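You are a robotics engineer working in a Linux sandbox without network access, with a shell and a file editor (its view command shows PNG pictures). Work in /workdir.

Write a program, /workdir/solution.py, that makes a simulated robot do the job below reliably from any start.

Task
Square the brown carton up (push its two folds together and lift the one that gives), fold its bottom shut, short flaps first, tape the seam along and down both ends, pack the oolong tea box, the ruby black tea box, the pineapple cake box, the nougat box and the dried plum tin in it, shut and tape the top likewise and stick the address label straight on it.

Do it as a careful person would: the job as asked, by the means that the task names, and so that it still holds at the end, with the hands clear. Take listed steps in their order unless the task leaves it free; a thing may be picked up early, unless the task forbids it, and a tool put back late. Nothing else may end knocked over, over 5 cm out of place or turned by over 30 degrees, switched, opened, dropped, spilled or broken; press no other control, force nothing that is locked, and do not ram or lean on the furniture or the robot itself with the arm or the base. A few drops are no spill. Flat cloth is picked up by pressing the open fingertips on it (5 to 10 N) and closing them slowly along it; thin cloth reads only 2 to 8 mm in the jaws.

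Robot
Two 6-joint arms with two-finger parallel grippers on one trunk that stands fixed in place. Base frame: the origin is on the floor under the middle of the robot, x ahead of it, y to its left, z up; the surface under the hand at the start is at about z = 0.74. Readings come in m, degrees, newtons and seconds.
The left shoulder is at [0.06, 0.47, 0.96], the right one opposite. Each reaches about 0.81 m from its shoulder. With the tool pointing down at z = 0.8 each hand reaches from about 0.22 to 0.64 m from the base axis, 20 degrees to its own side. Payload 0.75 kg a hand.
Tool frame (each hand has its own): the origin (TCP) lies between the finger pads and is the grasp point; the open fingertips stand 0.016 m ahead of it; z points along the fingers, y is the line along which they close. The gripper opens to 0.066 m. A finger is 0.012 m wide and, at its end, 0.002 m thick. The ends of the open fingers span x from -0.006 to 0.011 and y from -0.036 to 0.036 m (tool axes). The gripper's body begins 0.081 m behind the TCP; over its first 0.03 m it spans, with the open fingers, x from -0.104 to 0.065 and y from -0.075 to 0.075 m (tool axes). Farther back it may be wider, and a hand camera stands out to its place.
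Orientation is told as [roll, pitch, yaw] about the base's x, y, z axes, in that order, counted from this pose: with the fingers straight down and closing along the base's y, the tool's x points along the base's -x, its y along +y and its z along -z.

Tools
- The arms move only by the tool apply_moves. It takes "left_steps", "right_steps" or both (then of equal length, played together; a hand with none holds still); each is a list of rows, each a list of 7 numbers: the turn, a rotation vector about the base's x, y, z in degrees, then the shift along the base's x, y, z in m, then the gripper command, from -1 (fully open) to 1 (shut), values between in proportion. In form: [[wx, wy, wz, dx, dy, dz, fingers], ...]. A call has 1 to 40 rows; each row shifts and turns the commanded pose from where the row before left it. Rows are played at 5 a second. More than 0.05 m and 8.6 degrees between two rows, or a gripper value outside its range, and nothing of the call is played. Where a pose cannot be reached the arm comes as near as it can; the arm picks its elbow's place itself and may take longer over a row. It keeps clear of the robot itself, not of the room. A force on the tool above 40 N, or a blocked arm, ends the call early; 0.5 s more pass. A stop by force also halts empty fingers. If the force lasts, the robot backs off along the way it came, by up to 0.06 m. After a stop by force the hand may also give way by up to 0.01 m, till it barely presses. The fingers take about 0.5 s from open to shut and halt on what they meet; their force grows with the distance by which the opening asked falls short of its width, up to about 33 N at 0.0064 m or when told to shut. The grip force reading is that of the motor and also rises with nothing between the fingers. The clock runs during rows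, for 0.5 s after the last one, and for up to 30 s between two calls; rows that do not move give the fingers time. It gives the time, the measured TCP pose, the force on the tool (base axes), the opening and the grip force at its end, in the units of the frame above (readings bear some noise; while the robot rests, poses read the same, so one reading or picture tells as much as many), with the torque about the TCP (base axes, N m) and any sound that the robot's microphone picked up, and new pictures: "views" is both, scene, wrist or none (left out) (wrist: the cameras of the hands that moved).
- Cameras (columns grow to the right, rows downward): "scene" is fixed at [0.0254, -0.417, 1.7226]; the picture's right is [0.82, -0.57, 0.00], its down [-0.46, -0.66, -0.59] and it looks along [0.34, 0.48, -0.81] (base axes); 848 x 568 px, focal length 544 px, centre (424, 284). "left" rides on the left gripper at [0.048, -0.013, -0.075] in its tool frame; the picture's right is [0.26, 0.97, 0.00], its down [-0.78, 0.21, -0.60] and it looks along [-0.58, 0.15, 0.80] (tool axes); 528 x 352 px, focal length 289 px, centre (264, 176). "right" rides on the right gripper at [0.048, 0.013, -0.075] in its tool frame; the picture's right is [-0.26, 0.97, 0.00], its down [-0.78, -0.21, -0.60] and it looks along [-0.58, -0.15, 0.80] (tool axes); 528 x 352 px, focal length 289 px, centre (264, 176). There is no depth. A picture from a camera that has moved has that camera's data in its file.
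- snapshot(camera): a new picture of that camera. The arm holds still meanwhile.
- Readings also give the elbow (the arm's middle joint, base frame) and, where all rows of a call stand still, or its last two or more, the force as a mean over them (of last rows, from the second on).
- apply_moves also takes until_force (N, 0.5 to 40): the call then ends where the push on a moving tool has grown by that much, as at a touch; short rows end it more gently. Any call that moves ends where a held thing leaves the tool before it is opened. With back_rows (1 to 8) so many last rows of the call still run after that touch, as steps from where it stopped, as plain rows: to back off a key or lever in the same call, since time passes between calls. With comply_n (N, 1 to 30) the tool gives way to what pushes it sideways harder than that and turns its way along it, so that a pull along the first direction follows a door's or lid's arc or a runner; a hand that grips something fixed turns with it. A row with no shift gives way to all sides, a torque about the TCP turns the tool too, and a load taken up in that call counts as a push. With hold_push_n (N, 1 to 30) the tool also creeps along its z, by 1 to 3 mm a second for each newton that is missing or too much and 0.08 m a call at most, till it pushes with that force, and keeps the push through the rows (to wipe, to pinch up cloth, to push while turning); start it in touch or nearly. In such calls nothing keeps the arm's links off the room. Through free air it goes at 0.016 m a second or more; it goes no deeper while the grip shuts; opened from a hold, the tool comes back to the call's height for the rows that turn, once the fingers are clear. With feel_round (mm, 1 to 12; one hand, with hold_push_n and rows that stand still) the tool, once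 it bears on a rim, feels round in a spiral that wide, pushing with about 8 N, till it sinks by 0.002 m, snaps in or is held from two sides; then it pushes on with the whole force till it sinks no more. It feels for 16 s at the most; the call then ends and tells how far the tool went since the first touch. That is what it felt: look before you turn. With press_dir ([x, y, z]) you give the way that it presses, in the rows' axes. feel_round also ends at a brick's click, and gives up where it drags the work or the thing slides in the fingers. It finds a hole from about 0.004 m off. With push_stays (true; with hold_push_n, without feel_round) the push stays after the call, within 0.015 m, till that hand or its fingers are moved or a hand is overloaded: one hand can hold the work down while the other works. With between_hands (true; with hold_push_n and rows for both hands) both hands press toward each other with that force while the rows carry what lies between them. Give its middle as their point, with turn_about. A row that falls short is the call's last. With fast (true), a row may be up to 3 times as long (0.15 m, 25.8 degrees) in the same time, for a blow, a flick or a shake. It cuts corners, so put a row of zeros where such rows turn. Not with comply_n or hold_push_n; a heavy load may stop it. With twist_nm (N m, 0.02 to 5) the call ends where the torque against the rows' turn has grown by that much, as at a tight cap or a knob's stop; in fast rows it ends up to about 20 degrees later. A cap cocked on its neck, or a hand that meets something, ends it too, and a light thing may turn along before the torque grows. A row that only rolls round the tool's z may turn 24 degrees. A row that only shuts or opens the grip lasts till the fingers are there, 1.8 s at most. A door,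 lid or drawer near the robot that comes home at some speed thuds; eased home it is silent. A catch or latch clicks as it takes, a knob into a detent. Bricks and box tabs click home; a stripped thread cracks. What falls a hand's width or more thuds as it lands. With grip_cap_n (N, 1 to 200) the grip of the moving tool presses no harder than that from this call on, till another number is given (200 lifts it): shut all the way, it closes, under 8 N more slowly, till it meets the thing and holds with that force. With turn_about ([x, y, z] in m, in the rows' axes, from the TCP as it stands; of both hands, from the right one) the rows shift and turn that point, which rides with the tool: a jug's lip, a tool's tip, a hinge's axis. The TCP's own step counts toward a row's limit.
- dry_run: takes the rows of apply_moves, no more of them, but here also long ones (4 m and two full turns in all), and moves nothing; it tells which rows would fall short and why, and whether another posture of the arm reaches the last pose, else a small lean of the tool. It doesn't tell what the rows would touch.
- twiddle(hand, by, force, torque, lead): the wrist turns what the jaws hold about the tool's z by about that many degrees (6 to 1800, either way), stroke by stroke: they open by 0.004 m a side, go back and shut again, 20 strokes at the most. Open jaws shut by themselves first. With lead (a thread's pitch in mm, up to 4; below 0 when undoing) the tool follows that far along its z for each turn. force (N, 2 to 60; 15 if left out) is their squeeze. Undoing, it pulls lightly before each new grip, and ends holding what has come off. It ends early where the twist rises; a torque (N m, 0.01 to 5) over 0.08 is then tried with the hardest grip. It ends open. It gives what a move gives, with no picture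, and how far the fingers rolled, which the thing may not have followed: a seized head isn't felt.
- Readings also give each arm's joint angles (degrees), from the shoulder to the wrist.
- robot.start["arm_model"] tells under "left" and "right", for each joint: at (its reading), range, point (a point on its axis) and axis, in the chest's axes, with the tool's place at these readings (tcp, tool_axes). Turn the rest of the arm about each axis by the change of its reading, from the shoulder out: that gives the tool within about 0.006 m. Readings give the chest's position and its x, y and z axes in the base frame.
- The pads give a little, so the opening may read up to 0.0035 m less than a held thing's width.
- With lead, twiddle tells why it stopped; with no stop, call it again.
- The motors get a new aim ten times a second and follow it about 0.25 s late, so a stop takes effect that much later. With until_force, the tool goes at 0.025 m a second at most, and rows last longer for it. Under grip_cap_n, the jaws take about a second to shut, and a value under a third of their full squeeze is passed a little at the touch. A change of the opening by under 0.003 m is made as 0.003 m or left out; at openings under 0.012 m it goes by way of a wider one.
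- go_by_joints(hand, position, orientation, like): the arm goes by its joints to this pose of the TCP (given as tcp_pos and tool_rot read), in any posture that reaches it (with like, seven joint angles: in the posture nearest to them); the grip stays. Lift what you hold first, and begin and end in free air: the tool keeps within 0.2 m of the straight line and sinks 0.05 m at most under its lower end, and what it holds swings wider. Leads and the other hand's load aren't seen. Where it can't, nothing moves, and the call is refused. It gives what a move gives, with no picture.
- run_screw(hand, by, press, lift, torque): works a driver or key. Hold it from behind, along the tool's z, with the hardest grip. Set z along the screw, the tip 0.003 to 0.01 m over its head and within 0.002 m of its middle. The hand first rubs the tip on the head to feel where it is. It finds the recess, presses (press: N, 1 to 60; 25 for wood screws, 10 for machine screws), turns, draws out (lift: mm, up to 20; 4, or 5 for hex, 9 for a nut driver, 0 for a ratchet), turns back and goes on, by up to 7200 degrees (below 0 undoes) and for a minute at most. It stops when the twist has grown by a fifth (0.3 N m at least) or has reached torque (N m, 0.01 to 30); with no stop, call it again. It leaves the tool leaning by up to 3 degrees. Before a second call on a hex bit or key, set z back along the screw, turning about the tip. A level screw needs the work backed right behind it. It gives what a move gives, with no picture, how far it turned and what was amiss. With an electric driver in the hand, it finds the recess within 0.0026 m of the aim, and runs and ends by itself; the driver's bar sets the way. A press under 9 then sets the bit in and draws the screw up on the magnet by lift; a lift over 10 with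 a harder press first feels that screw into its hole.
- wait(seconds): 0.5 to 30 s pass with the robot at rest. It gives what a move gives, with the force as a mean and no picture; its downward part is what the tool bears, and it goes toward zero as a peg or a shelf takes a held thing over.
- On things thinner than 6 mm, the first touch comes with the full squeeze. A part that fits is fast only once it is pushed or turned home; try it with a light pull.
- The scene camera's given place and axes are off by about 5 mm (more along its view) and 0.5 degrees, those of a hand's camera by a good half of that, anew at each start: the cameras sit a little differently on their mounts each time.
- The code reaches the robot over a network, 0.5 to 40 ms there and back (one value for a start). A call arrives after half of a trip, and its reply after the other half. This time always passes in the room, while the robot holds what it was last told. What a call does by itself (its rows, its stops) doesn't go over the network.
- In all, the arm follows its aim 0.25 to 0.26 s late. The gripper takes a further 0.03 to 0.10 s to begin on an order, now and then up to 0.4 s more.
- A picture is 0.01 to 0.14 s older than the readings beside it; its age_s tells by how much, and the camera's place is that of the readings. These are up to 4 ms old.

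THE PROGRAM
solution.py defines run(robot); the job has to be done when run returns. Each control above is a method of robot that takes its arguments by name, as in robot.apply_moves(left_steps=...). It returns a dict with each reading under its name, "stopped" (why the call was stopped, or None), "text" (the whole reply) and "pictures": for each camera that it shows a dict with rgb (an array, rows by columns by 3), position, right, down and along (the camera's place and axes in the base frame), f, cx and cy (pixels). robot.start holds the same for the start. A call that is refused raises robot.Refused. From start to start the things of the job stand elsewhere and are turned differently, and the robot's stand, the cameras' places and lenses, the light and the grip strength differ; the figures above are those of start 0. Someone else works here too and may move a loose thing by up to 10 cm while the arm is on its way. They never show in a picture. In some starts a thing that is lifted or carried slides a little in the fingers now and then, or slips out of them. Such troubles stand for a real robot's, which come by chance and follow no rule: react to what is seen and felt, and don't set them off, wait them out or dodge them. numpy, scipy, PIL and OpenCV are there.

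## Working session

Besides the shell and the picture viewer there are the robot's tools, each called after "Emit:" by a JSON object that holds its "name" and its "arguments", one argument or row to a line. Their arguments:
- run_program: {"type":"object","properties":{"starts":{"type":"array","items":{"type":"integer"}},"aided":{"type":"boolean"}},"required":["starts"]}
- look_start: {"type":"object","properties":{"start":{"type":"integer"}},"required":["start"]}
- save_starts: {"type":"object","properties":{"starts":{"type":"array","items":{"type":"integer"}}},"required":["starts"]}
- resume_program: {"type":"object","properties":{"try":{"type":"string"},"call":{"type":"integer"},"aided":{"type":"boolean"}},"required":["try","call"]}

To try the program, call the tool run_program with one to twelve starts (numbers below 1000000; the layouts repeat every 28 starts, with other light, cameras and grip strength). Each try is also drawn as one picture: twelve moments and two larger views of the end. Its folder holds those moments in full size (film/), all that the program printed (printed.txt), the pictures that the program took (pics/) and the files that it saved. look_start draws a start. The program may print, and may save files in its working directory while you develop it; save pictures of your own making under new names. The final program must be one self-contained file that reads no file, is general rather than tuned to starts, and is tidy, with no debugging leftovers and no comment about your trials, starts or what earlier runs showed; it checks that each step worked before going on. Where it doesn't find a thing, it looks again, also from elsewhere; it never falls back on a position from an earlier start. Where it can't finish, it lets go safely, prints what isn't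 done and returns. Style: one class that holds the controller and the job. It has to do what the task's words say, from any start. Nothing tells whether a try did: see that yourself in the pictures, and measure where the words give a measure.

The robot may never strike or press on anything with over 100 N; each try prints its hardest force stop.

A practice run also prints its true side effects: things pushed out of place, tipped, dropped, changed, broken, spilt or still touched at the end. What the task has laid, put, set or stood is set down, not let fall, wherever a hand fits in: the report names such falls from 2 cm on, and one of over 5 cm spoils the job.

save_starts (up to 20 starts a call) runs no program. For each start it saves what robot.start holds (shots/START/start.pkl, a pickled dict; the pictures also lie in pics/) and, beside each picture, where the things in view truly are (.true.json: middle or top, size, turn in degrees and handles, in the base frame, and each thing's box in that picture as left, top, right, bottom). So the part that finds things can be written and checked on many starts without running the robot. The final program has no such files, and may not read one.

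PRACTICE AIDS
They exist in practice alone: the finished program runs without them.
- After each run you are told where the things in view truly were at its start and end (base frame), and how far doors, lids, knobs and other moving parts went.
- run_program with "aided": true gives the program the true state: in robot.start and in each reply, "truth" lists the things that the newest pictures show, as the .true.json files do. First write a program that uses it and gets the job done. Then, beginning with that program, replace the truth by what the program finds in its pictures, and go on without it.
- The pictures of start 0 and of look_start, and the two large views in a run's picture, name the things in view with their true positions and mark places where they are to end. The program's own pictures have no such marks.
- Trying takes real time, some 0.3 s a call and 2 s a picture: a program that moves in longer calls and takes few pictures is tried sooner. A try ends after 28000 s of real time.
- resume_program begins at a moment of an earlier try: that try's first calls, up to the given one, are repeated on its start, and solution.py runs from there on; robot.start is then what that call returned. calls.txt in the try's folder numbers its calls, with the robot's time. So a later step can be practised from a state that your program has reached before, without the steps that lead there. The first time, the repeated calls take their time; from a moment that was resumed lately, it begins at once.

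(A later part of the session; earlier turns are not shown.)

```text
truly, at the end (base frame, m): brown carton middle [0.305, -0.127, 0.866], turned -93.0 degrees; oolong tea box middle [0.522, 0.368, 0.766], turned -100.0 degrees; brown carton inside top [0.382, -0.13, 0.911], turned -93.0 degrees; ruby black tea box middle [0.507, 0.275, 0.766], turned -100.0 degrees; pineapple cake box middle [0.409, 0.482, 0.757], turned -109.0 degrees; nougat box middle [0.382, 0.391, 0.764], turned -89.0 degrees; dried plum tin middle [0.307, 0.357, 0.766], turned -100.0 degrees; address label middle [0.375, -0.485, 0.815], turned -79.0 degrees; label feeder middle [0.401, -0.48, 0.777], turned -79.0 degrees; brown carton right wall middle [0.377, -0.239, 0.866], turned to 92.3 degrees (shut 90.0, open 0.0); brown carton right bottom flap middle [0.377, -0.201, 0.913], turned to 89.9 degrees (shut 90.0, open 0.0); brown carton right top flap middle [0.377, -0.239, 0.782], turned to -0.0 degrees (shut 90.0, open 0.0); brown carton left bottom flap middle [0.387, -0.054, 0.913], turned to 89.9 degrees (shut 90.0, open 0.0); brown carton left wall middle [0.387, -0.016, 0.866], turned to 92.3 degrees (shut 90.0, open 0.0); brown carton front bottom flap middle [0.343, -0.129, 0.917], turned to 90.3 degrees (shut 90.0, open 0.0); brown carton back bottom flap middle [0.421, -0.126, 0.917], turned to 90.2 degrees (shut 90.0, open 0.0)
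truly, parts that move: brown carton front bottom flap turns from 90 (shut) to 0 (open) degrees: 0 at the start, -0.5 to 90.3 on the way, 90.3 at the end; brown carton left bottom flap turns from 90 (shut) to 0 (open) degrees: 0 at the start, -4.6 to 133.6 on the way, 89.9 at the end; brown carton back bottom flap turns from 90 (shut) to 0 (open) degrees: 0 at the start, -7.2 to 90.3 on the way, 90.2 at the end; brown carton left wall turns from 90 (shut) to 0 (open) degrees: 2 at the start, 2 to 135 on the way, 92.3 at the end; brown carton back wall turns from 90 (shut) to 0 (open) degrees: 178 at the start, 45 to 178 on the way, 87.7 at the end; brown carton front top flap turns from 90 (shut) to 0 (open) degrees: 0 at the start, -1 to 1.3 on the way, -0.6 at the end; brown carton left top flap turns from 90 (shut) to 0 (open) degrees: 0 at the start, -0.2 to 0 on the way, -0.2 at the end; brown carton back top flap turns from 90 (shut) to 0 (open) degrees: 0 at the start, 0 to 3.9 on the way, 1.5 at the end

start 47: the program ran to its end; ended at 1016 s after 779 calls; force stops 0; side effects: none; picture: runs/097_start47/film.png
truly, at the start (base frame, m): brown carton middle [0.47, 0.105, 0.742], turned -90.0 degrees; oolong tea box middle [0.589, 0.39, 0.766], turned -109.0 degrees; brown carton inside top [0.425, 0.105, 0.818], turned -90.0 degrees; ruby black tea box middle [0.558, 0.301, 0.766], turned -109.0 degrees; pineapple cake box middle [0.482, 0.427, 0.764], turned -109.0 degrees; nougat box middle [0.451, 0.338, 0.764], turned -109.0 degrees; dried plum tin middle [0.375, 0.414, 0.766], turned -109.0 degrees; address label middle [0.465, -0.427, 0.815], turned -102.0 degrees; white parts board middle [0.481, 0.378, 0.743], turned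 -109.0 degrees; brown carton back bottom flap middle [0.381, -0.045, 0.751], turned to 0.0 degrees (shut 90.0, open 0.0); brown carton right bottom flap middle [0.385, -0.08, 0.744], turned to -0.0 degrees (shut 90.0, open 0.0); brown carton front bottom flap middle [0.381, 0.105, 0.742], turned to 0.0 degrees (shut 90.0, open 0.0); brown carton back wall middle [0.47, -0.045, 0.751], turned to 178.0 degrees (shut 90.0, open 0.0); brown carton left bottom flap middle [0.385, 0.14, 0.748], turned to 0.0 degrees (shut 90.0, open 0.0); brown carton right wall middle [0.47, -0.08, 0.744], turned to 2.0 degrees (shut 90.0, open 0.0); brown carton left wall middle [0.47, 0.14, 0.748], turned to 2.0 degrees (shut 90.0, open 0.0)
truly, at the end (base frame, m): brown carton middle [0.44, 0.043, 0.792], turned -87.0 degrees; address label middle [0.345, 0.027, 0.845], turned 2.0 degrees; brown carton right top flap middle [0.368, -0.032, 0.839], turned to 90.0 degrees (shut 90.0, open 0.0); brown carton left top flap middle [0.359, 0.115, 0.839], turned to 90.0 degrees (shut 90.0, open 0.0); brown carton back top flap middle [0.324, 0.043, 0.843], turned to 90.3 degrees (shut 90.0, open 0.0); brown carton right wall middle [0.368, -0.07, 0.792], turned to 91.8 degrees (shut 90.0, open 0.0); brown carton front top flap middle [0.402, 0.041, 0.843], turned to 90.1 degrees (shut 90.0, open 0.0); brown carton left wall middle [0.358, 0.154, 0.792], turned to 91.8 degrees (shut 90.0, open 0.0); brown carton back wall middle [0.286, 0.041, 0.792], turned to 88.2 degrees (shut 90.0, open 0.0); red tape gun middle [0.475, -0.251, 0.769], turned 6.0 degrees
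truly, parts that move: brown carton back bottom flap turns from 90 (shut) to 0 (open) degrees: 0 at the start, -6.3 to 90.3 on the way, 90 at the end; brown carton right bottom flap turns from 90 (shut) to 0 (open) degrees: -0 at the start, -8.5 to 133 on the way, 89.7 at the end; brown carton front bottom flap turns from 90 (shut) to 0 (open) degrees: 0 at the start, 0 to 90.3 on the way, 90 at the end; brown carton back wall turns from 90 (shut) to 0 (open) degrees: 178 at the start, 45 to 178 on the way, 88.2 at the end; brown carton left bottom flap turns from 90 (shut) to 0 (open) degrees: 0 at the start, 0 to 134.1 on the way, 89.7 at the end; brown carton right wall turns from 90 (shut) to 0 (open) degrees: 2 at the start, 2 to 135 on the way, 91.8 at the end; brown carton left wall turns from 90 (shut) to 0 (open) degrees: 2 at the start, 2 to 135 on the way, 91.8 at the end; brown carton right top flap turns from 90 (shut) to 0 (open) degrees: -0 at the start, -97.3 to 133.5 on the way, 90 at the end

start 48: the program ran to its end; ended at 529 s after 373 calls; force stops 13, the hardest at 61 N; side effects: parcel is still touched; parcel gun is still touched; parcel back is still touched; picture: runs/097_start48/film.png
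truly, at the start (base frame, m): brown carton middle [0.42, 0.155, 0.742], turned -90.0 degrees; oolong tea box middle [0.513, 0.428, 0.766], turned -91.0 degrees; brown carton inside top [0.375, 0.155, 0.818], turned -90.0 degrees; ruby black tea box middle [0.511, 0.334, 0.766], turned -91.0 degrees; pineapple cake box middle [0.4, 0.43, 0.764], turned -91.0 degrees; nougat box middle [0.398, 0.336, 0.764], turned -91.0 degrees; dried plum tin middle [0.302, 0.385, 0.766], turned -91.0 degrees; address label middle [0.437, -0.378, 0.815], turned -85.0 degrees; brown carton back bottom flap middle [0.331, 0.005, 0.751], turned to 0.0 degrees (shut 90.0, open 0.0); brown carton right bottom flap middle [0.335, -0.03, 0.744], turned to -0.0 degrees (shut 90.0, open 0.0); brown carton back wall middle [0.42, 0.005, 0.751], turned to 178.0 degrees (shut 90.0, open 0.0); brown carton right wall middle [0.42, -0.03, 0.744], turned to 2.0 degrees (shut 90.0, open 0.0); brown carton back top flap middle [0.509, 0.005, 0.751], turned to 0.0 degrees (shut 90.0, open 0.0); brown carton right top flap middle [0.505, -0.03, 0.744], turned to -0.0 degrees (shut 90.0, open 0.0); brown carton front bottom flap middle [0.331, 0.155, 0.742], turned to 0.0 degrees (shut 90.0, open 0.0); red tape gun middle [0.42, -0.21, 0.769], turned 10.0 degrees
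truly, at the end (base frame, m): brown carton middle [0.221, -0.072, 0.867], turned -115.0 degrees; oolong tea box middle [0.513, 0.428, 0.766], turned -91.0 degrees; brown carton inside top [0.291, -0.104, 0.911], turned -115.0 degrees; ruby black tea box middle [0.511, 0.334, 0.766], turned -91.0 degrees; pineapple cake box middle [0.4, 0.43, 0.764], turned -91.0 degrees; nougat box middle [0.399, 0.341, 0.764], turned -94.0 degrees; dried plum tin middle [0.302, 0.385, 0.766], turned -91.0 degrees; address label middle [0.437, -0.378, 0.815], turned -85.0 degrees; brown carton back wall middle [0.363, -0.13, 0.867], turned to 87.6 degrees (shut 90.0, open 0.0); red tape gun middle [0.433, -0.201, 0.847], turned 16.0 degrees; brown carton right wall middle [0.246, -0.203, 0.866], turned to 92.4 degrees (shut 90.0, open 0.0); brown carton right bottom flap middle [0.26, -0.168, 0.913], turned to 89.9 degrees (shut 90.0, open 0.0); brown carton back bottom flap middle [0.329, -0.114, 0.917], turned to 90.2 degrees (shut 90.0, open 0.0); brown carton back top flap middle [0.364, -0.131, 0.778], turned to -1.6 degrees (shut 90.0, open 0.0); brown carton right top flap middle [0.245, -0.203, 0.782], turned to -1.0 degrees (shut 90.0, open 0.0); brown carton front bottom flap middle [0.256, -0.088, 0.917], turned to 90.2 degrees (shut 90.0, open 0.0)
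truly, parts that move: brown carton back bottom flap turns from 90 (shut) to 0 (open) degrees: 0 at the start, -7 to 90.5 on the way, 90.2 at the end; brown carton right bottom flap turns from 90 (shut) to 0 (open) degrees: -0 at the start, -2.4 to 133.5 on the way, 89.9 at the end; brown carton back wall turns from 90 (shut) to 0 (open) degrees: 178 at the start, 45 to 178 on the way, 87.6 at the end; brown carton right wall turns from 90 (shut) to 0 (open) degrees: 2 at the start, 2 to 135 on the way, 92.4 at the end; brown carton back top flap turns from 90 (shut) to 0 (open) degrees: 0 at the start, -1.8 to 8.9 on the way, -1.6 at the end; brown carton right top flap turns from 90 (shut) to 0 (open) degrees: -0 at the start, -1.1 to -0 on the way, -1 at the end; brown carton front bottom flap turns from 90 (shut) to 0 (open) degrees: 0 at the start, -2.3 to 90.4 on the way, 90.2 at the end; brown carton left bottom flap turns from 90 (shut) to 0 (open) degrees: 0 at the start, -0.1 to 136.6 on the way, 89.9 at the end

start 49: the program ran to its end; ended at 1200 s after 958 calls; force stops 0; side effects: none; picture: runs/097_start49/film.png
truly, at the start (base frame, m): brown carton middle [0.52, 0.155, 0.742], turned -90.0 degrees; oolong tea box middle [0.586, 0.452, 0.766], turned -90.0 degrees; brown carton inside top [0.475, 0.155, 0.818], turned -90.0 degrees; ruby black tea box middle [0.587, 0.358, 0.766], turned -90.0 degrees; pineapple cake box middle [0.473, 0.451, 0.764], turned -90.0 degrees; nougat box middle [0.474, 0.357, 0.764], turned -90.0 degrees; dried plum tin middle [0.376, 0.404, 0.766], turned -90.0 degrees; address label middle [0.484, -0.391, 0.815], turned -84.0 degrees; brown carton back bottom flap middle [0.431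, 0.005, 0.751], turned to 0.0 degrees (shut 90.0, open 0.0); white parts board middle [0.488, 0.404, 0.743], turned -90.0 degrees; brown carton back wall middle [0.52, 0.005, 0.751], turned to 178.0 degrees (shut 90.0, open 0.0); brown carton front bottom flap middle [0.431, 0.155, 0.742], turned to 0.0 degrees (shut 90.0, open 0.0); brown carton left bottom flap middle [0.435, 0.19, 0.748], turned to 0.0 degrees (shut 90.0, open 0.0); brown carton back top flap middle [0.609, 0.005, 0.751], turned to 0.0 degrees (shut 90.0, open 0.0); red tape gun middle [0.506, -0.222, 0.769], turned 2.0 degrees; brown carton left wall middle [0.52, 0.19, 0.748], turned to 2.0 degrees (shut 90.0, open 0.0)
truly, at the end (base frame, m): brown carton middle [0.469, 0.034, 0.792], turned -88.0 degrees; address label middle [0.484, -0.391, 0.815], turned -84.0 degrees; brown carton left top flap middle [0.388, 0.107, 0.839], turned to 90.0 degrees (shut 90.0, open 0.0); red tape gun middle [0.499, -0.212, 0.769], turned 9.0 degrees; brown carton right top flap middle [0.396, -0.04, 0.839], turned to 90.0 degrees (shut 90.0, open 0.0); label feeder middle [0.51, -0.389, 0.777], turned -84.0 degrees; brown carton left wall middle [0.387, 0.145, 0.792], turned to 91.7 degrees (shut 90.0, open 0.0); brown carton right wall middle [0.397, -0.078, 0.792], turned to 91.7 degrees (shut 90.0, open 0.0); brown carton back top flap middle [0.353, 0.034, 0.843], turned to 90.3 degrees (shut 90.0, open 0.0); brown carton front top flap middle [0.431, 0.033, 0.843], turned to 89.7 degrees (shut 90.0, open 0.0); brown carton back wall middle [0.315, 0.033, 0.792], turned to 88.3 degrees (shut 90.0, open 0.0); white parts board middle [0.488, 0.404, 0.743], turned -90.0 degrees
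truly, parts that move: brown carton back bottom flap turns from 90 (shut) to 0 (open) degrees: 0 at the start, -7.5 to 90.1 on the way, 90 at the end; brown carton back wall turns from 90 (shut) to 0 (open) degrees: 178 at the start, 45 to 178 on the way, 88.3 at the end; brown carton front bottom flap turns from 90 (shut) to 0 (open) degrees: 0 at the start, -0.8 to 90.3 on the way, 90 at the end; brown carton left bottom flap turns from 90 (shut) to 0 (open) degrees: 0 at the start, -4.4 to 133.6 on the way, 89.7 at the end; brown carton back top flap turns from 90 (shut) to 0 (open) degrees: 0 at the start, -100.1 to 90.3 on the way, 90.3 at the end; brown carton left wall turns from 90 (shut) to 0 (open) degrees: 2 at the start, 2 to 135 on the way, 91.7 at the end; brown carton right bottom flap turns from 90 (shut) to 0 (open) degrees: -0 at the start, -0 to 133.6 on the way, 89.7 at the end; brown carton right wall turns from 90 (shut) to 0 (open) degrees: 2 at the start, 2 to 135 on the way, 91.7 at the end

start 52: the program ran to its end; ended at 1062 s after 817 calls; force stops 0; side effects: none; picture: runs/097_start52/film.png
truly, at the start (base frame, m): brown carton middle [0.42, 0.155, 0.742], turned -90.0 degrees; oolong tea box middle [0.528, 0.486, 0.766], turned -89.0 degrees; brown carton inside top [0.375, 0.155, 0.818], turned -90.0 degrees; ruby black tea box middle [0.53, 0.392, 0.766], turned -89.0 degrees; pineapple cake box middle [0.415, 0.483, 0.764], turned -89.0 degrees; nougat box middle [0.417, 0.389, 0.764], turned -89.0 degrees; dried plum tin middle [0.319, 0.434, 0.766], turned -89.0 degrees; address label middle [0.355, -0.392, 0.815], turned -76.0 degrees; brown carton back bottom flap middle [0.331, 0.005,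 0.751], turned to 0.0 degrees (shut 90.0, open 0.0); brown carton back wall middle [0.42, 0.005, 0.751], turned to 178.0 degrees (shut 90.0, open 0.0); white parts board middle [0.431, 0.437, 0.743], turned -89.0 degrees; brown carton front bottom flap middle [0.331, 0.155, 0.742], turned to 0.0 degrees (shut 90.0, open 0.0); brown carton left bottom flap middle [0.335, 0.19, 0.748], turned to 0.0 degrees (shut 90.0, open 0.0); brown carton back top flap middle [0.509, 0.005, 0.751], turned to 0.0 degrees (shut 90.0, open 0.0); brown carton left wall middle [0.42, 0.19, 0.748], turned to 2.0 degrees (shut 90.0, open 0.0); red tape gun middle [0.412, -0.217, 0.769], turned 2.0 degrees
truly, at the end (base frame, m): brown carton middle [0.457, 0.039, 0.792], turned -89.0 degrees; address label middle [0.38, 0.039, 0.845], turned 5.0 degrees; brown carton right top flap middle [0.383, -0.034, 0.839], turned to 90.0 degrees (shut 90.0, open 0.0); brown carton left top flap middle [0.377, 0.114, 0.839], turned to 90.0 degrees (shut 90.0, open 0.0); brown carton back top flap middle [0.341, 0.042, 0.843], turned to 90.3 degrees (shut 90.0, open 0.0); brown carton right wall middle [0.382, -0.072, 0.792], turned to 91.9 degrees (shut 90.0, open 0.0); brown carton front top flap middle [0.418, 0.038, 0.843], turned to 90.2 degrees (shut 90.0, open 0.0); brown carton left wall middle [0.377, 0.152, 0.792], turned to 91.9 degrees (shut 90.0, open 0.0); red tape gun middle [0.401, -0.206, 0.769], turned 7.0 degrees; brown carton back wall middle [0.303, 0.041, 0.792], turned to 88.1 degrees (shut 90.0, open 0.0); label feeder middle [0.381, -0.386, 0.777], turned -76.0 degrees
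truly, parts that move: brown carton back bottom flap turns from 90 (shut) to 0 (open) degrees: 0 at the start, -7.5 to 90.3 on the way, 90 at the end; brown carton back wall turns from 90 (shut) to 0 (open) degrees: 178 at the start, 45 to 178 on the way, 88.1 at the end; brown carton front bottom flap turns from 90 (shut) to 0 (open) degrees: 0 at the start, -3.5 to 90.3 on the way, 90 at the end; brown carton left bottom flap turns from 90 (shut) to 0 (open) degrees: 0 at the start, -2.1 to 134.2 on the way, 89.7 at the end; brown carton back top flap turns from 90 (shut) to 0 (open) degrees: 0 at the start, -104.4 to 90.3 on the way, 90.3 at the end; brown carton left wall turns from 90 (shut) to 0 (open) degrees: 2 at the start, 2 to 135 on the way, 91.9 at the end; brown carton left top flap turns from 90 (shut) to 0 (open) degrees: 0 at the start, -100.8 to 133.2 on the way, 90 at the end; brown carton right bottom flap turns from 90 (shut) to 0 (open) degrees: -0 at the start, -5.9 to 133.2 on the way, 89.7 at the end

start 53: the program ran to its end; ended at 239 s after 158 calls; force stops 1, the hardest at 40 N; side effects: none; picture: runs/097_start53/film.png
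truly, at the start (base frame, m): brown carton middle [0.42, 0.055, 0.742], turned -90.0 degrees; oolong tea box middle [0.495, 0.342, 0.766], turned -91.0 degrees; brown carton inside top [0.375, 0.055, 0.818], turned -90.0 degrees; ruby black tea box middle [0.493, 0.248, 0.766], turned -91.0 degrees; pineapple cake box middle [0.382, 0.344, 0.764], turned -91.0 degrees; nougat box middle [0.38, 0.25, 0.764], turned -91.0 degrees; dried plum tin middle [0.284, 0.298, 0.766], turned -91.0 degrees; address label middle [0.442, -0.499, 0.815], turned -71.0 degrees; brown carton back bottom flap middle [0.331, -0.095, 0.751], turned to 0.0 degrees (shut 90.0, open 0.0); brown carton back wall middle [0.42, -0.095, 0.751], turned to 178.0 degrees (shut 90.0, open 0.0); brown carton front bottom flap middle [0.331, 0.055, 0.742], turned to 0.0 degrees (shut 90.0, open 0.0); brown carton back top flap middle [0.509, -0.095, 0.751], turned to 0.0 degrees (shut 90.0, open 0.0); brown carton left bottom flap middle [0.335, 0.09, 0.748], turned to 0.0 degrees (shut 90.0, open 0.0); brown carton left wall middle [0.42, 0.09, 0.748], turned to 2.0 degrees (shut 90.0, open 0.0); brown carton front top flap middle [0.509, 0.055, 0.742], turned to 0.0 degrees (shut 90.0, open 0.0); brown carton left top flap middle [0.505, 0.09, 0.748], turned to 0.0 degrees (shut 90.0, open 0.0)
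truly, at the end (base frame, m): brown carton middle [0.356, 0.058, 0.742], turned -93.0 degrees; oolong tea box middle [0.495, 0.342, 0.766], turned -91.0 degrees; brown carton inside top [0.311, 0.06, 0.818], turned -93.0 degrees; ruby black tea box middle [0.493, 0.248, 0.766], turned -91.0 degrees; pineapple cake box middle [0.382, 0.344, 0.764], turned -91.0 degrees; nougat box middle [0.407, 0.28, 0.764], turned -92.0 degrees; dried plum tin middle [0.284, 0.298, 0.766], turned -91.0 degrees; address label middle [0.442, -0.499, 0.815], turned -71.0 degrees; brown carton back bottom flap middle [0.261, -0.05, 0.844], turned to -0.3 degrees (shut 90.0, open 0.0); brown carton back wall middle [0.35, -0.055, 0.844], turned to 138.9 degrees (shut 90.0, open 0.0); brown carton left bottom flap middle [0.274, 0.117, 0.795], turned to -0.2 degrees (shut 90.0, open 0.0); brown carton front bottom flap middle [0.267, 0.063, 0.742], turned to 0.7 degrees (shut 90.0, open 0.0); brown carton right bottom flap middle [0.262, -0.105, 0.792], turned to 0.5 degrees (shut 90.0, open 0.0); brown carton left wall middle [0.359, 0.112, 0.794], turned to 41.1 degrees (shut 90.0, open 0.0); brown carton back top flap middle [0.438, -0.06, 0.844], turned to 0.1 degrees (shut 90.0, open 0.0); brown carton left top flap middle [0.444, 0.108, 0.794], turned to 0.1 degrees (shut 90.0, open 0.0)
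truly, parts that move: brown carton back bottom flap turns from 90 (shut) to 0 (open) degrees: 0 at the start, -0.6 to 0 on the way, -0.3 at the end; brown carton back wall turns from 90 (shut) to 0 (open) degrees: 178 at the start, 73.5 to 178 on the way, 138.9 at the end; brown carton front bottom flap turns from 90 (shut) to 0 (open) degrees: 0 at the start, 0 to 1.1 on the way, 0.7 at the end; brown carton back top flap turns from 90 (shut) to 0 (open) degrees: 0 at the start, 0 to 0.1 on the way, 0.1 at the end; brown carton left bottom flap turns from 90 (shut) to 0 (open) degrees: 0 at the start, -0.7 to 0 on the way, -0.2 at the end; brown carton left wall turns from 90 (shut) to 0 (open) degrees: 2 at the start, 2 to 106.5 on the way, 41.1 at the end; brown carton front top flap turns from 90 (shut) to 0 (open) degrees: 0 at the start, 0 to 0.3 on the way, 0.3 at the end; brown carton left top flap turns from 90 (shut) to 0 (open) degrees: 0 at the start, 0 to 0.1 on the way, 0.1 at the end
```

```bash
cd /workdir && grep -E "FAILED|^#|   taped" runs/097_start*/out.txt | cut -c1-220
```

```text
runs/097_start34/out.txt:   taped ####### ########################### #######
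runs/097_start34/out.txt:   taped ####### ########################### #######
runs/097_start34/out.txt:# trying again: the left hand cannot reach
runs/097_start34/out.txt:#   line [1609, 1505, 1466, 653]
runs/097_start34/out.txt:# trying again: the left hand cannot reach
runs/097_start34/out.txt:#   line [1609, 1505, 1466, 653]
runs/097_start34/out.txt:# trying again: the left hand cannot reach
runs/097_start34/out.txt:#   line [1609, 1505, 1466, 653]
runs/097_start34/out.txt:FAILED dried Trouble('the left hand cannot reach') line [1609, 1505, 1466, 653]
runs/097_start35/out.txt:   taped ####### ########################### #......
runs/097_start35/out.txt:   taped ####### ########################### #######
runs/097_start35/out.txt:   taped ...#### ################........... .......
runs/097_start35/out.txt:   taped ####### ########################### .......
runs/097_start35/out.txt:   taped ####### ########################### #######
runs/097_start38/out.txt:# trying again: the carton is not to be seen
runs/097_start38/out.txt:#   line [1609, 1017, 895, 849]
runs/097_start38/out.txt:   taped ####### ########################### .......
runs/097_start38/out.txt:   taped ####### ########################### #######
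runs/097_start38/out.txt:   taped ####### .################.......... .......
runs/097_start38/out.txt:   taped ####### .########################## .......
runs/097_start38/out.txt:   taped ####### ########################### #######
runs/097_start39/out.txt:   taped ####### ########################### .......
runs/097_start39/out.txt:   taped ####### ########################### #######
runs/097_start39/out.txt:# trying again: stopped in row 5 (left hand): the held thing left the tool; the commanded pose is now the measured one
runs/097_start39/out.txt:#   line [1609, 1504, 1455, 655, 684]
runs/097_start39/out.txt:   taped ####### ########################### .......
runs/097_start39/out.txt:   taped ####### ########################### #######
runs/097_start41/out.txt:   taped ####### ########################### #######
runs/097_start41/out.txt:   taped ####### ########################### #######
runs/097_start41/out.txt:# trying again: the fingers came down on something
runs/097_start41/out.txt:#   line [1609, 1504, 1450, 703]
runs/097_start41/out.txt:   taped ####### ########################### .######
runs/097_start41/out.txt:   taped ####### ########################### #######
runs/097_start41/out.txt:# trying again: stopped in row 1 (right hand): the arm was blocked (hand on something outside); the commanded pose is now the measured one
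runs/097_start41/out.txt:#   line [1609, 1588, 1565, 697, 684]
runs/097_start41/out.txt:# trying again: stopped in row 6 (right hand): the force on the tool passed its limit at 40 N (the readings are from after the stop); the commanded pose is now the measured one
runs/097_start41/out.txt:#   line [1609, 1588, 1563, 655, 684]
runs/097_start41/out.txt:# trying again: stopped in row 4 (right hand): the force on the tool passed its limit at 44 N (the readings are from after the stop); the commanded pose is now the measured one
runs/097_start41/out.txt:#   line [1609, 1588, 1563, 655, 684]
runs/097_start41/out.txt:FAILED labelled Trouble('stopped in row 8 (right hand): the force on the tool passed its limit at 49 N (the readings are from after the stop); the commanded pose is now the measured one') line [1
runs/097_start45/out.txt:   taped ####### ########################### .......
runs/097_start45/out.txt:   taped ####### ########################### #######
runs/097_start45/out.txt:   taped ####### .########################## .......
runs/097_start45/out.txt:   taped ####### ########################### #######
runs/097_start46/out.txt:# trying again: the carton is not to be seen
runs/097_start46/out.txt:#   line [1609, 1017, 895, 849]
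runs/097_start46/out.txt:# trying again: stopped in row 22 (right hand): the held thing left the tool; the commanded pose is now the measured one
runs/097_start46/out.txt:#   line [1609, 1341, 1298, 1232, 655, 684]
runs/097_start46/out.txt:# trying again: the tape gun is not to be seen
runs/097_start46/out.txt:#   line [1609, 1185, 905, 849]
runs/097_start46/out.txt:# trying again: the tape gun is not to be seen
runs/097_start46/out.txt:#   line [1609, 1185, 905, 849]
runs/097_start46/out.txt:# trying again: the tape gun is not to be seen
runs/097_start46/out.txt:#   line [1609, 1185, 905, 849]
runs/097_start46/out.txt:# trying again: the tape gun is not to be seen
runs/097_start46/out.txt:#   line [1609, 1335, 1609, 1185, 905, 849]
runs/097_start46/out.txt:# trying again: the tape gun is not to be seen
runs/097_start46/out.txt:#   line [1609, 1185, 905, 849]
runs/097_start46/out.txt:# trying again: the tape gun is not to be seen
runs/097_start46/out.txt:#   line [1609, 1185, 905, 849]
runs/097_start46/out.txt:# trying again: the tape gun is not to be seen
runs/097_start46/out.txt:#   line [1609, 1185, 905, 849]
runs/097_start46/out.txt:# trying again: the tape gun is not to be seen
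runs/097_start46/out.txt:#   line [1609, 1335, 1609, 1185, 905, 849]
runs/097_start46/out.txt:# trying again: the tape gun is not to be seen
runs/097_start46/out.txt:#   line [1609, 1185, 905, 849]
runs/097_start46/out.txt:# trying again: the tape gun is not to be seen
runs/097_start46/out.txt:#   line [1609, 1185, 905, 849]
runs/097_start46/out.txt:# trying again: the tape gun is not to be seen
runs/097_start46/out.txt:#   line [1609, 1185, 905, 849]
runs/097_start46/out.txt:FAILED closed Trouble('the tape gun is not to be seen') line [1609, 1335, 1609, 1185, 905, 849]
runs/097_start47/out.txt:   taped ####### ########################### .......
runs/097_start47/out.txt:   taped ####### ########################### #######
runs/097_start47/out.txt:   taped ####### ########################### .......
runs/097_start47/out.txt:   taped ####### ########################### #######
runs/097_start48/out.txt:# trying again: stopped in row 1 (right hand): the force on the tool passed its limit at 42 N (the readings are from after the stop); the commanded pose is now the measured one
runs/097_start48/out.txt:#   line [1609, 1341, 1298, 1233, 697, 684]
runs/097_start48/out.txt:# trying again: stopped in row 27 (right hand): the force on the tool passed its limit at 48 N (the readings are from after the stop); the commanded pose is now the measured one
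runs/097_start48/out.txt:#   line [1609, 1183, 1210, 655, 684]
runs/097_start48/out.txt:# trying again: stopped in row 27 (right hand): the force on the tool passed its limit at 57 N (the readings are from after the stop); the commanded pose is now the measured one
runs/097_start48/out.txt:#   line [1609, 1183, 1210, 655, 684]
runs/097_start48/out.txt:# trying again: stopped in row 26 (right hand): the force on the tool passed its limit at 55 N (the readings are from after the stop); the commanded pose is now the measured one
runs/097_start48/out.txt:#   line [1609, 1183, 1210, 655, 684]
runs/097_start48/out.txt:# trying again: stopped in row 27 (right hand): the force on the tool passed its limit at 55 N (the readings are from after the stop); the commanded pose is now the measured one
runs/097_start48/out.txt:#   line [1609, 1335, 1609, 1183, 1210, 655, 684]
runs/097_start48/out.txt:# trying again: stopped in row 26 (right hand): the force on the tool passed its limit at 48 N (the readings are from after the stop); the commanded pose is now the measured one
runs/097_start48/out.txt:#   line [1609, 1183, 1210, 655, 684]
runs/097_start48/out.txt:# trying again: stopped in row 27 (right hand): the force on the tool passed its limit at 48 N (the readings are from after the stop); the commanded pose is now the measured one
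runs/097_start48/out.txt:#   line [1609, 1183, 1210, 655, 684]
runs/097_start48/out.txt:# trying again: stopped in row 27 (right hand): the force on the tool passed its limit at 55 N (the readings are from after the stop); the commanded pose is now the measured one
runs/097_start48/out.txt:#   line [1609, 1183, 1210, 655, 684]
runs/097_start48/out.txt:# trying again: stopped in row 27 (right hand): the force on the tool passed its limit at 47 N (the readings are from after the stop); the commanded pose is now the measured one
runs/097_start48/out.txt:#   line [1609, 1335, 1609, 1183, 1210, 655, 684]
runs/097_start48/out.txt:# trying again: stopped in row 26 (right hand): the force on the tool passed its limit at 56 N (the readings are from after the stop); the commanded pose is now the measured one
runs/097_start48/out.txt:#   line [1609, 1183, 1210, 655, 684]
runs/097_start48/out.txt:# trying again: stopped in row 26 (right hand): the force on the tool passed its limit at 54 N (the readings are from after the stop); the commanded pose is now the measured one
runs/097_start48/out.txt:#   line [1609, 1183, 1210, 655, 684]
runs/097_start48/out.txt:# trying again: stopped in row 26 (right hand): the force on the tool passed its limit at 49 N (the readings are from after the stop); the commanded pose is now the measured one
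runs/097_start48/out.txt:#   line [1609, 1183, 1210, 655, 684]
runs/097_start48/out.txt:FAILED closed Trouble('stopped in row 26 (right hand): the force on the tool passed its limit at 61 N (the readings are from after the stop); the commanded pose is now the measured one') line [16
runs/097_start49/out.txt:   taped ....... ########################### .......
runs/097_start49/out.txt:   taped ####### ########################### .......
runs/097_start49/out.txt:   taped ####### ########################### #######
runs/097_start49/out.txt:   taped ####### .########################## .......
runs/097_start49/out.txt:   taped ####### ########################### #######
runs/097_start49/out.txt:# trying again: the label is not to be seen
runs/097_start49/out.txt:#   line [1609, 1592, 1511, 849]
runs/097_start49/out.txt:# trying again: the label is not to be seen
runs/097_start49/out.txt:#   line [1609, 1592, 1511, 849]
runs/097_start49/out.txt:# trying again: the label is not to be seen
runs/097_start49/out.txt:#   line [1609, 1592, 1511, 849]
runs/097_start49/out.txt:FAILED labelled Trouble('the label is not to be seen') line [1609, 1592, 1511, 849]
runs/097_start52/out.txt:   taped ####### ########################### .......
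runs/097_start52/out.txt:   taped ####### ########################### #######
runs/097_start52/out.txt:   taped ..##### ################........... .......
runs/097_start52/out.txt:   taped ####### ########################### .......
runs/097_start52/out.txt:   taped ####### ########################### #######
runs/097_start53/out.txt:# trying again: the carton did not give
runs/097_start53/out.txt:#   line [1609, 970]
runs/097_start53/out.txt:# trying again: the left hand is out of reach
runs/097_start53/out.txt:#   line [1609, 1011, 655, 684]
runs/097_start53/out.txt:# trying again: the left hand is out of reach
runs/097_start53/out.txt:#   line [1609, 1011, 655, 684]
runs/097_start53/out.txt:# trying again: the left hand is out of reach
runs/097_start53/out.txt:#   line [1609, 1011, 655, 684]
runs/097_start53/out.txt:FAILED stood Trouble('the left hand is out of reach') line [1609, 1011, 655, 684]
```

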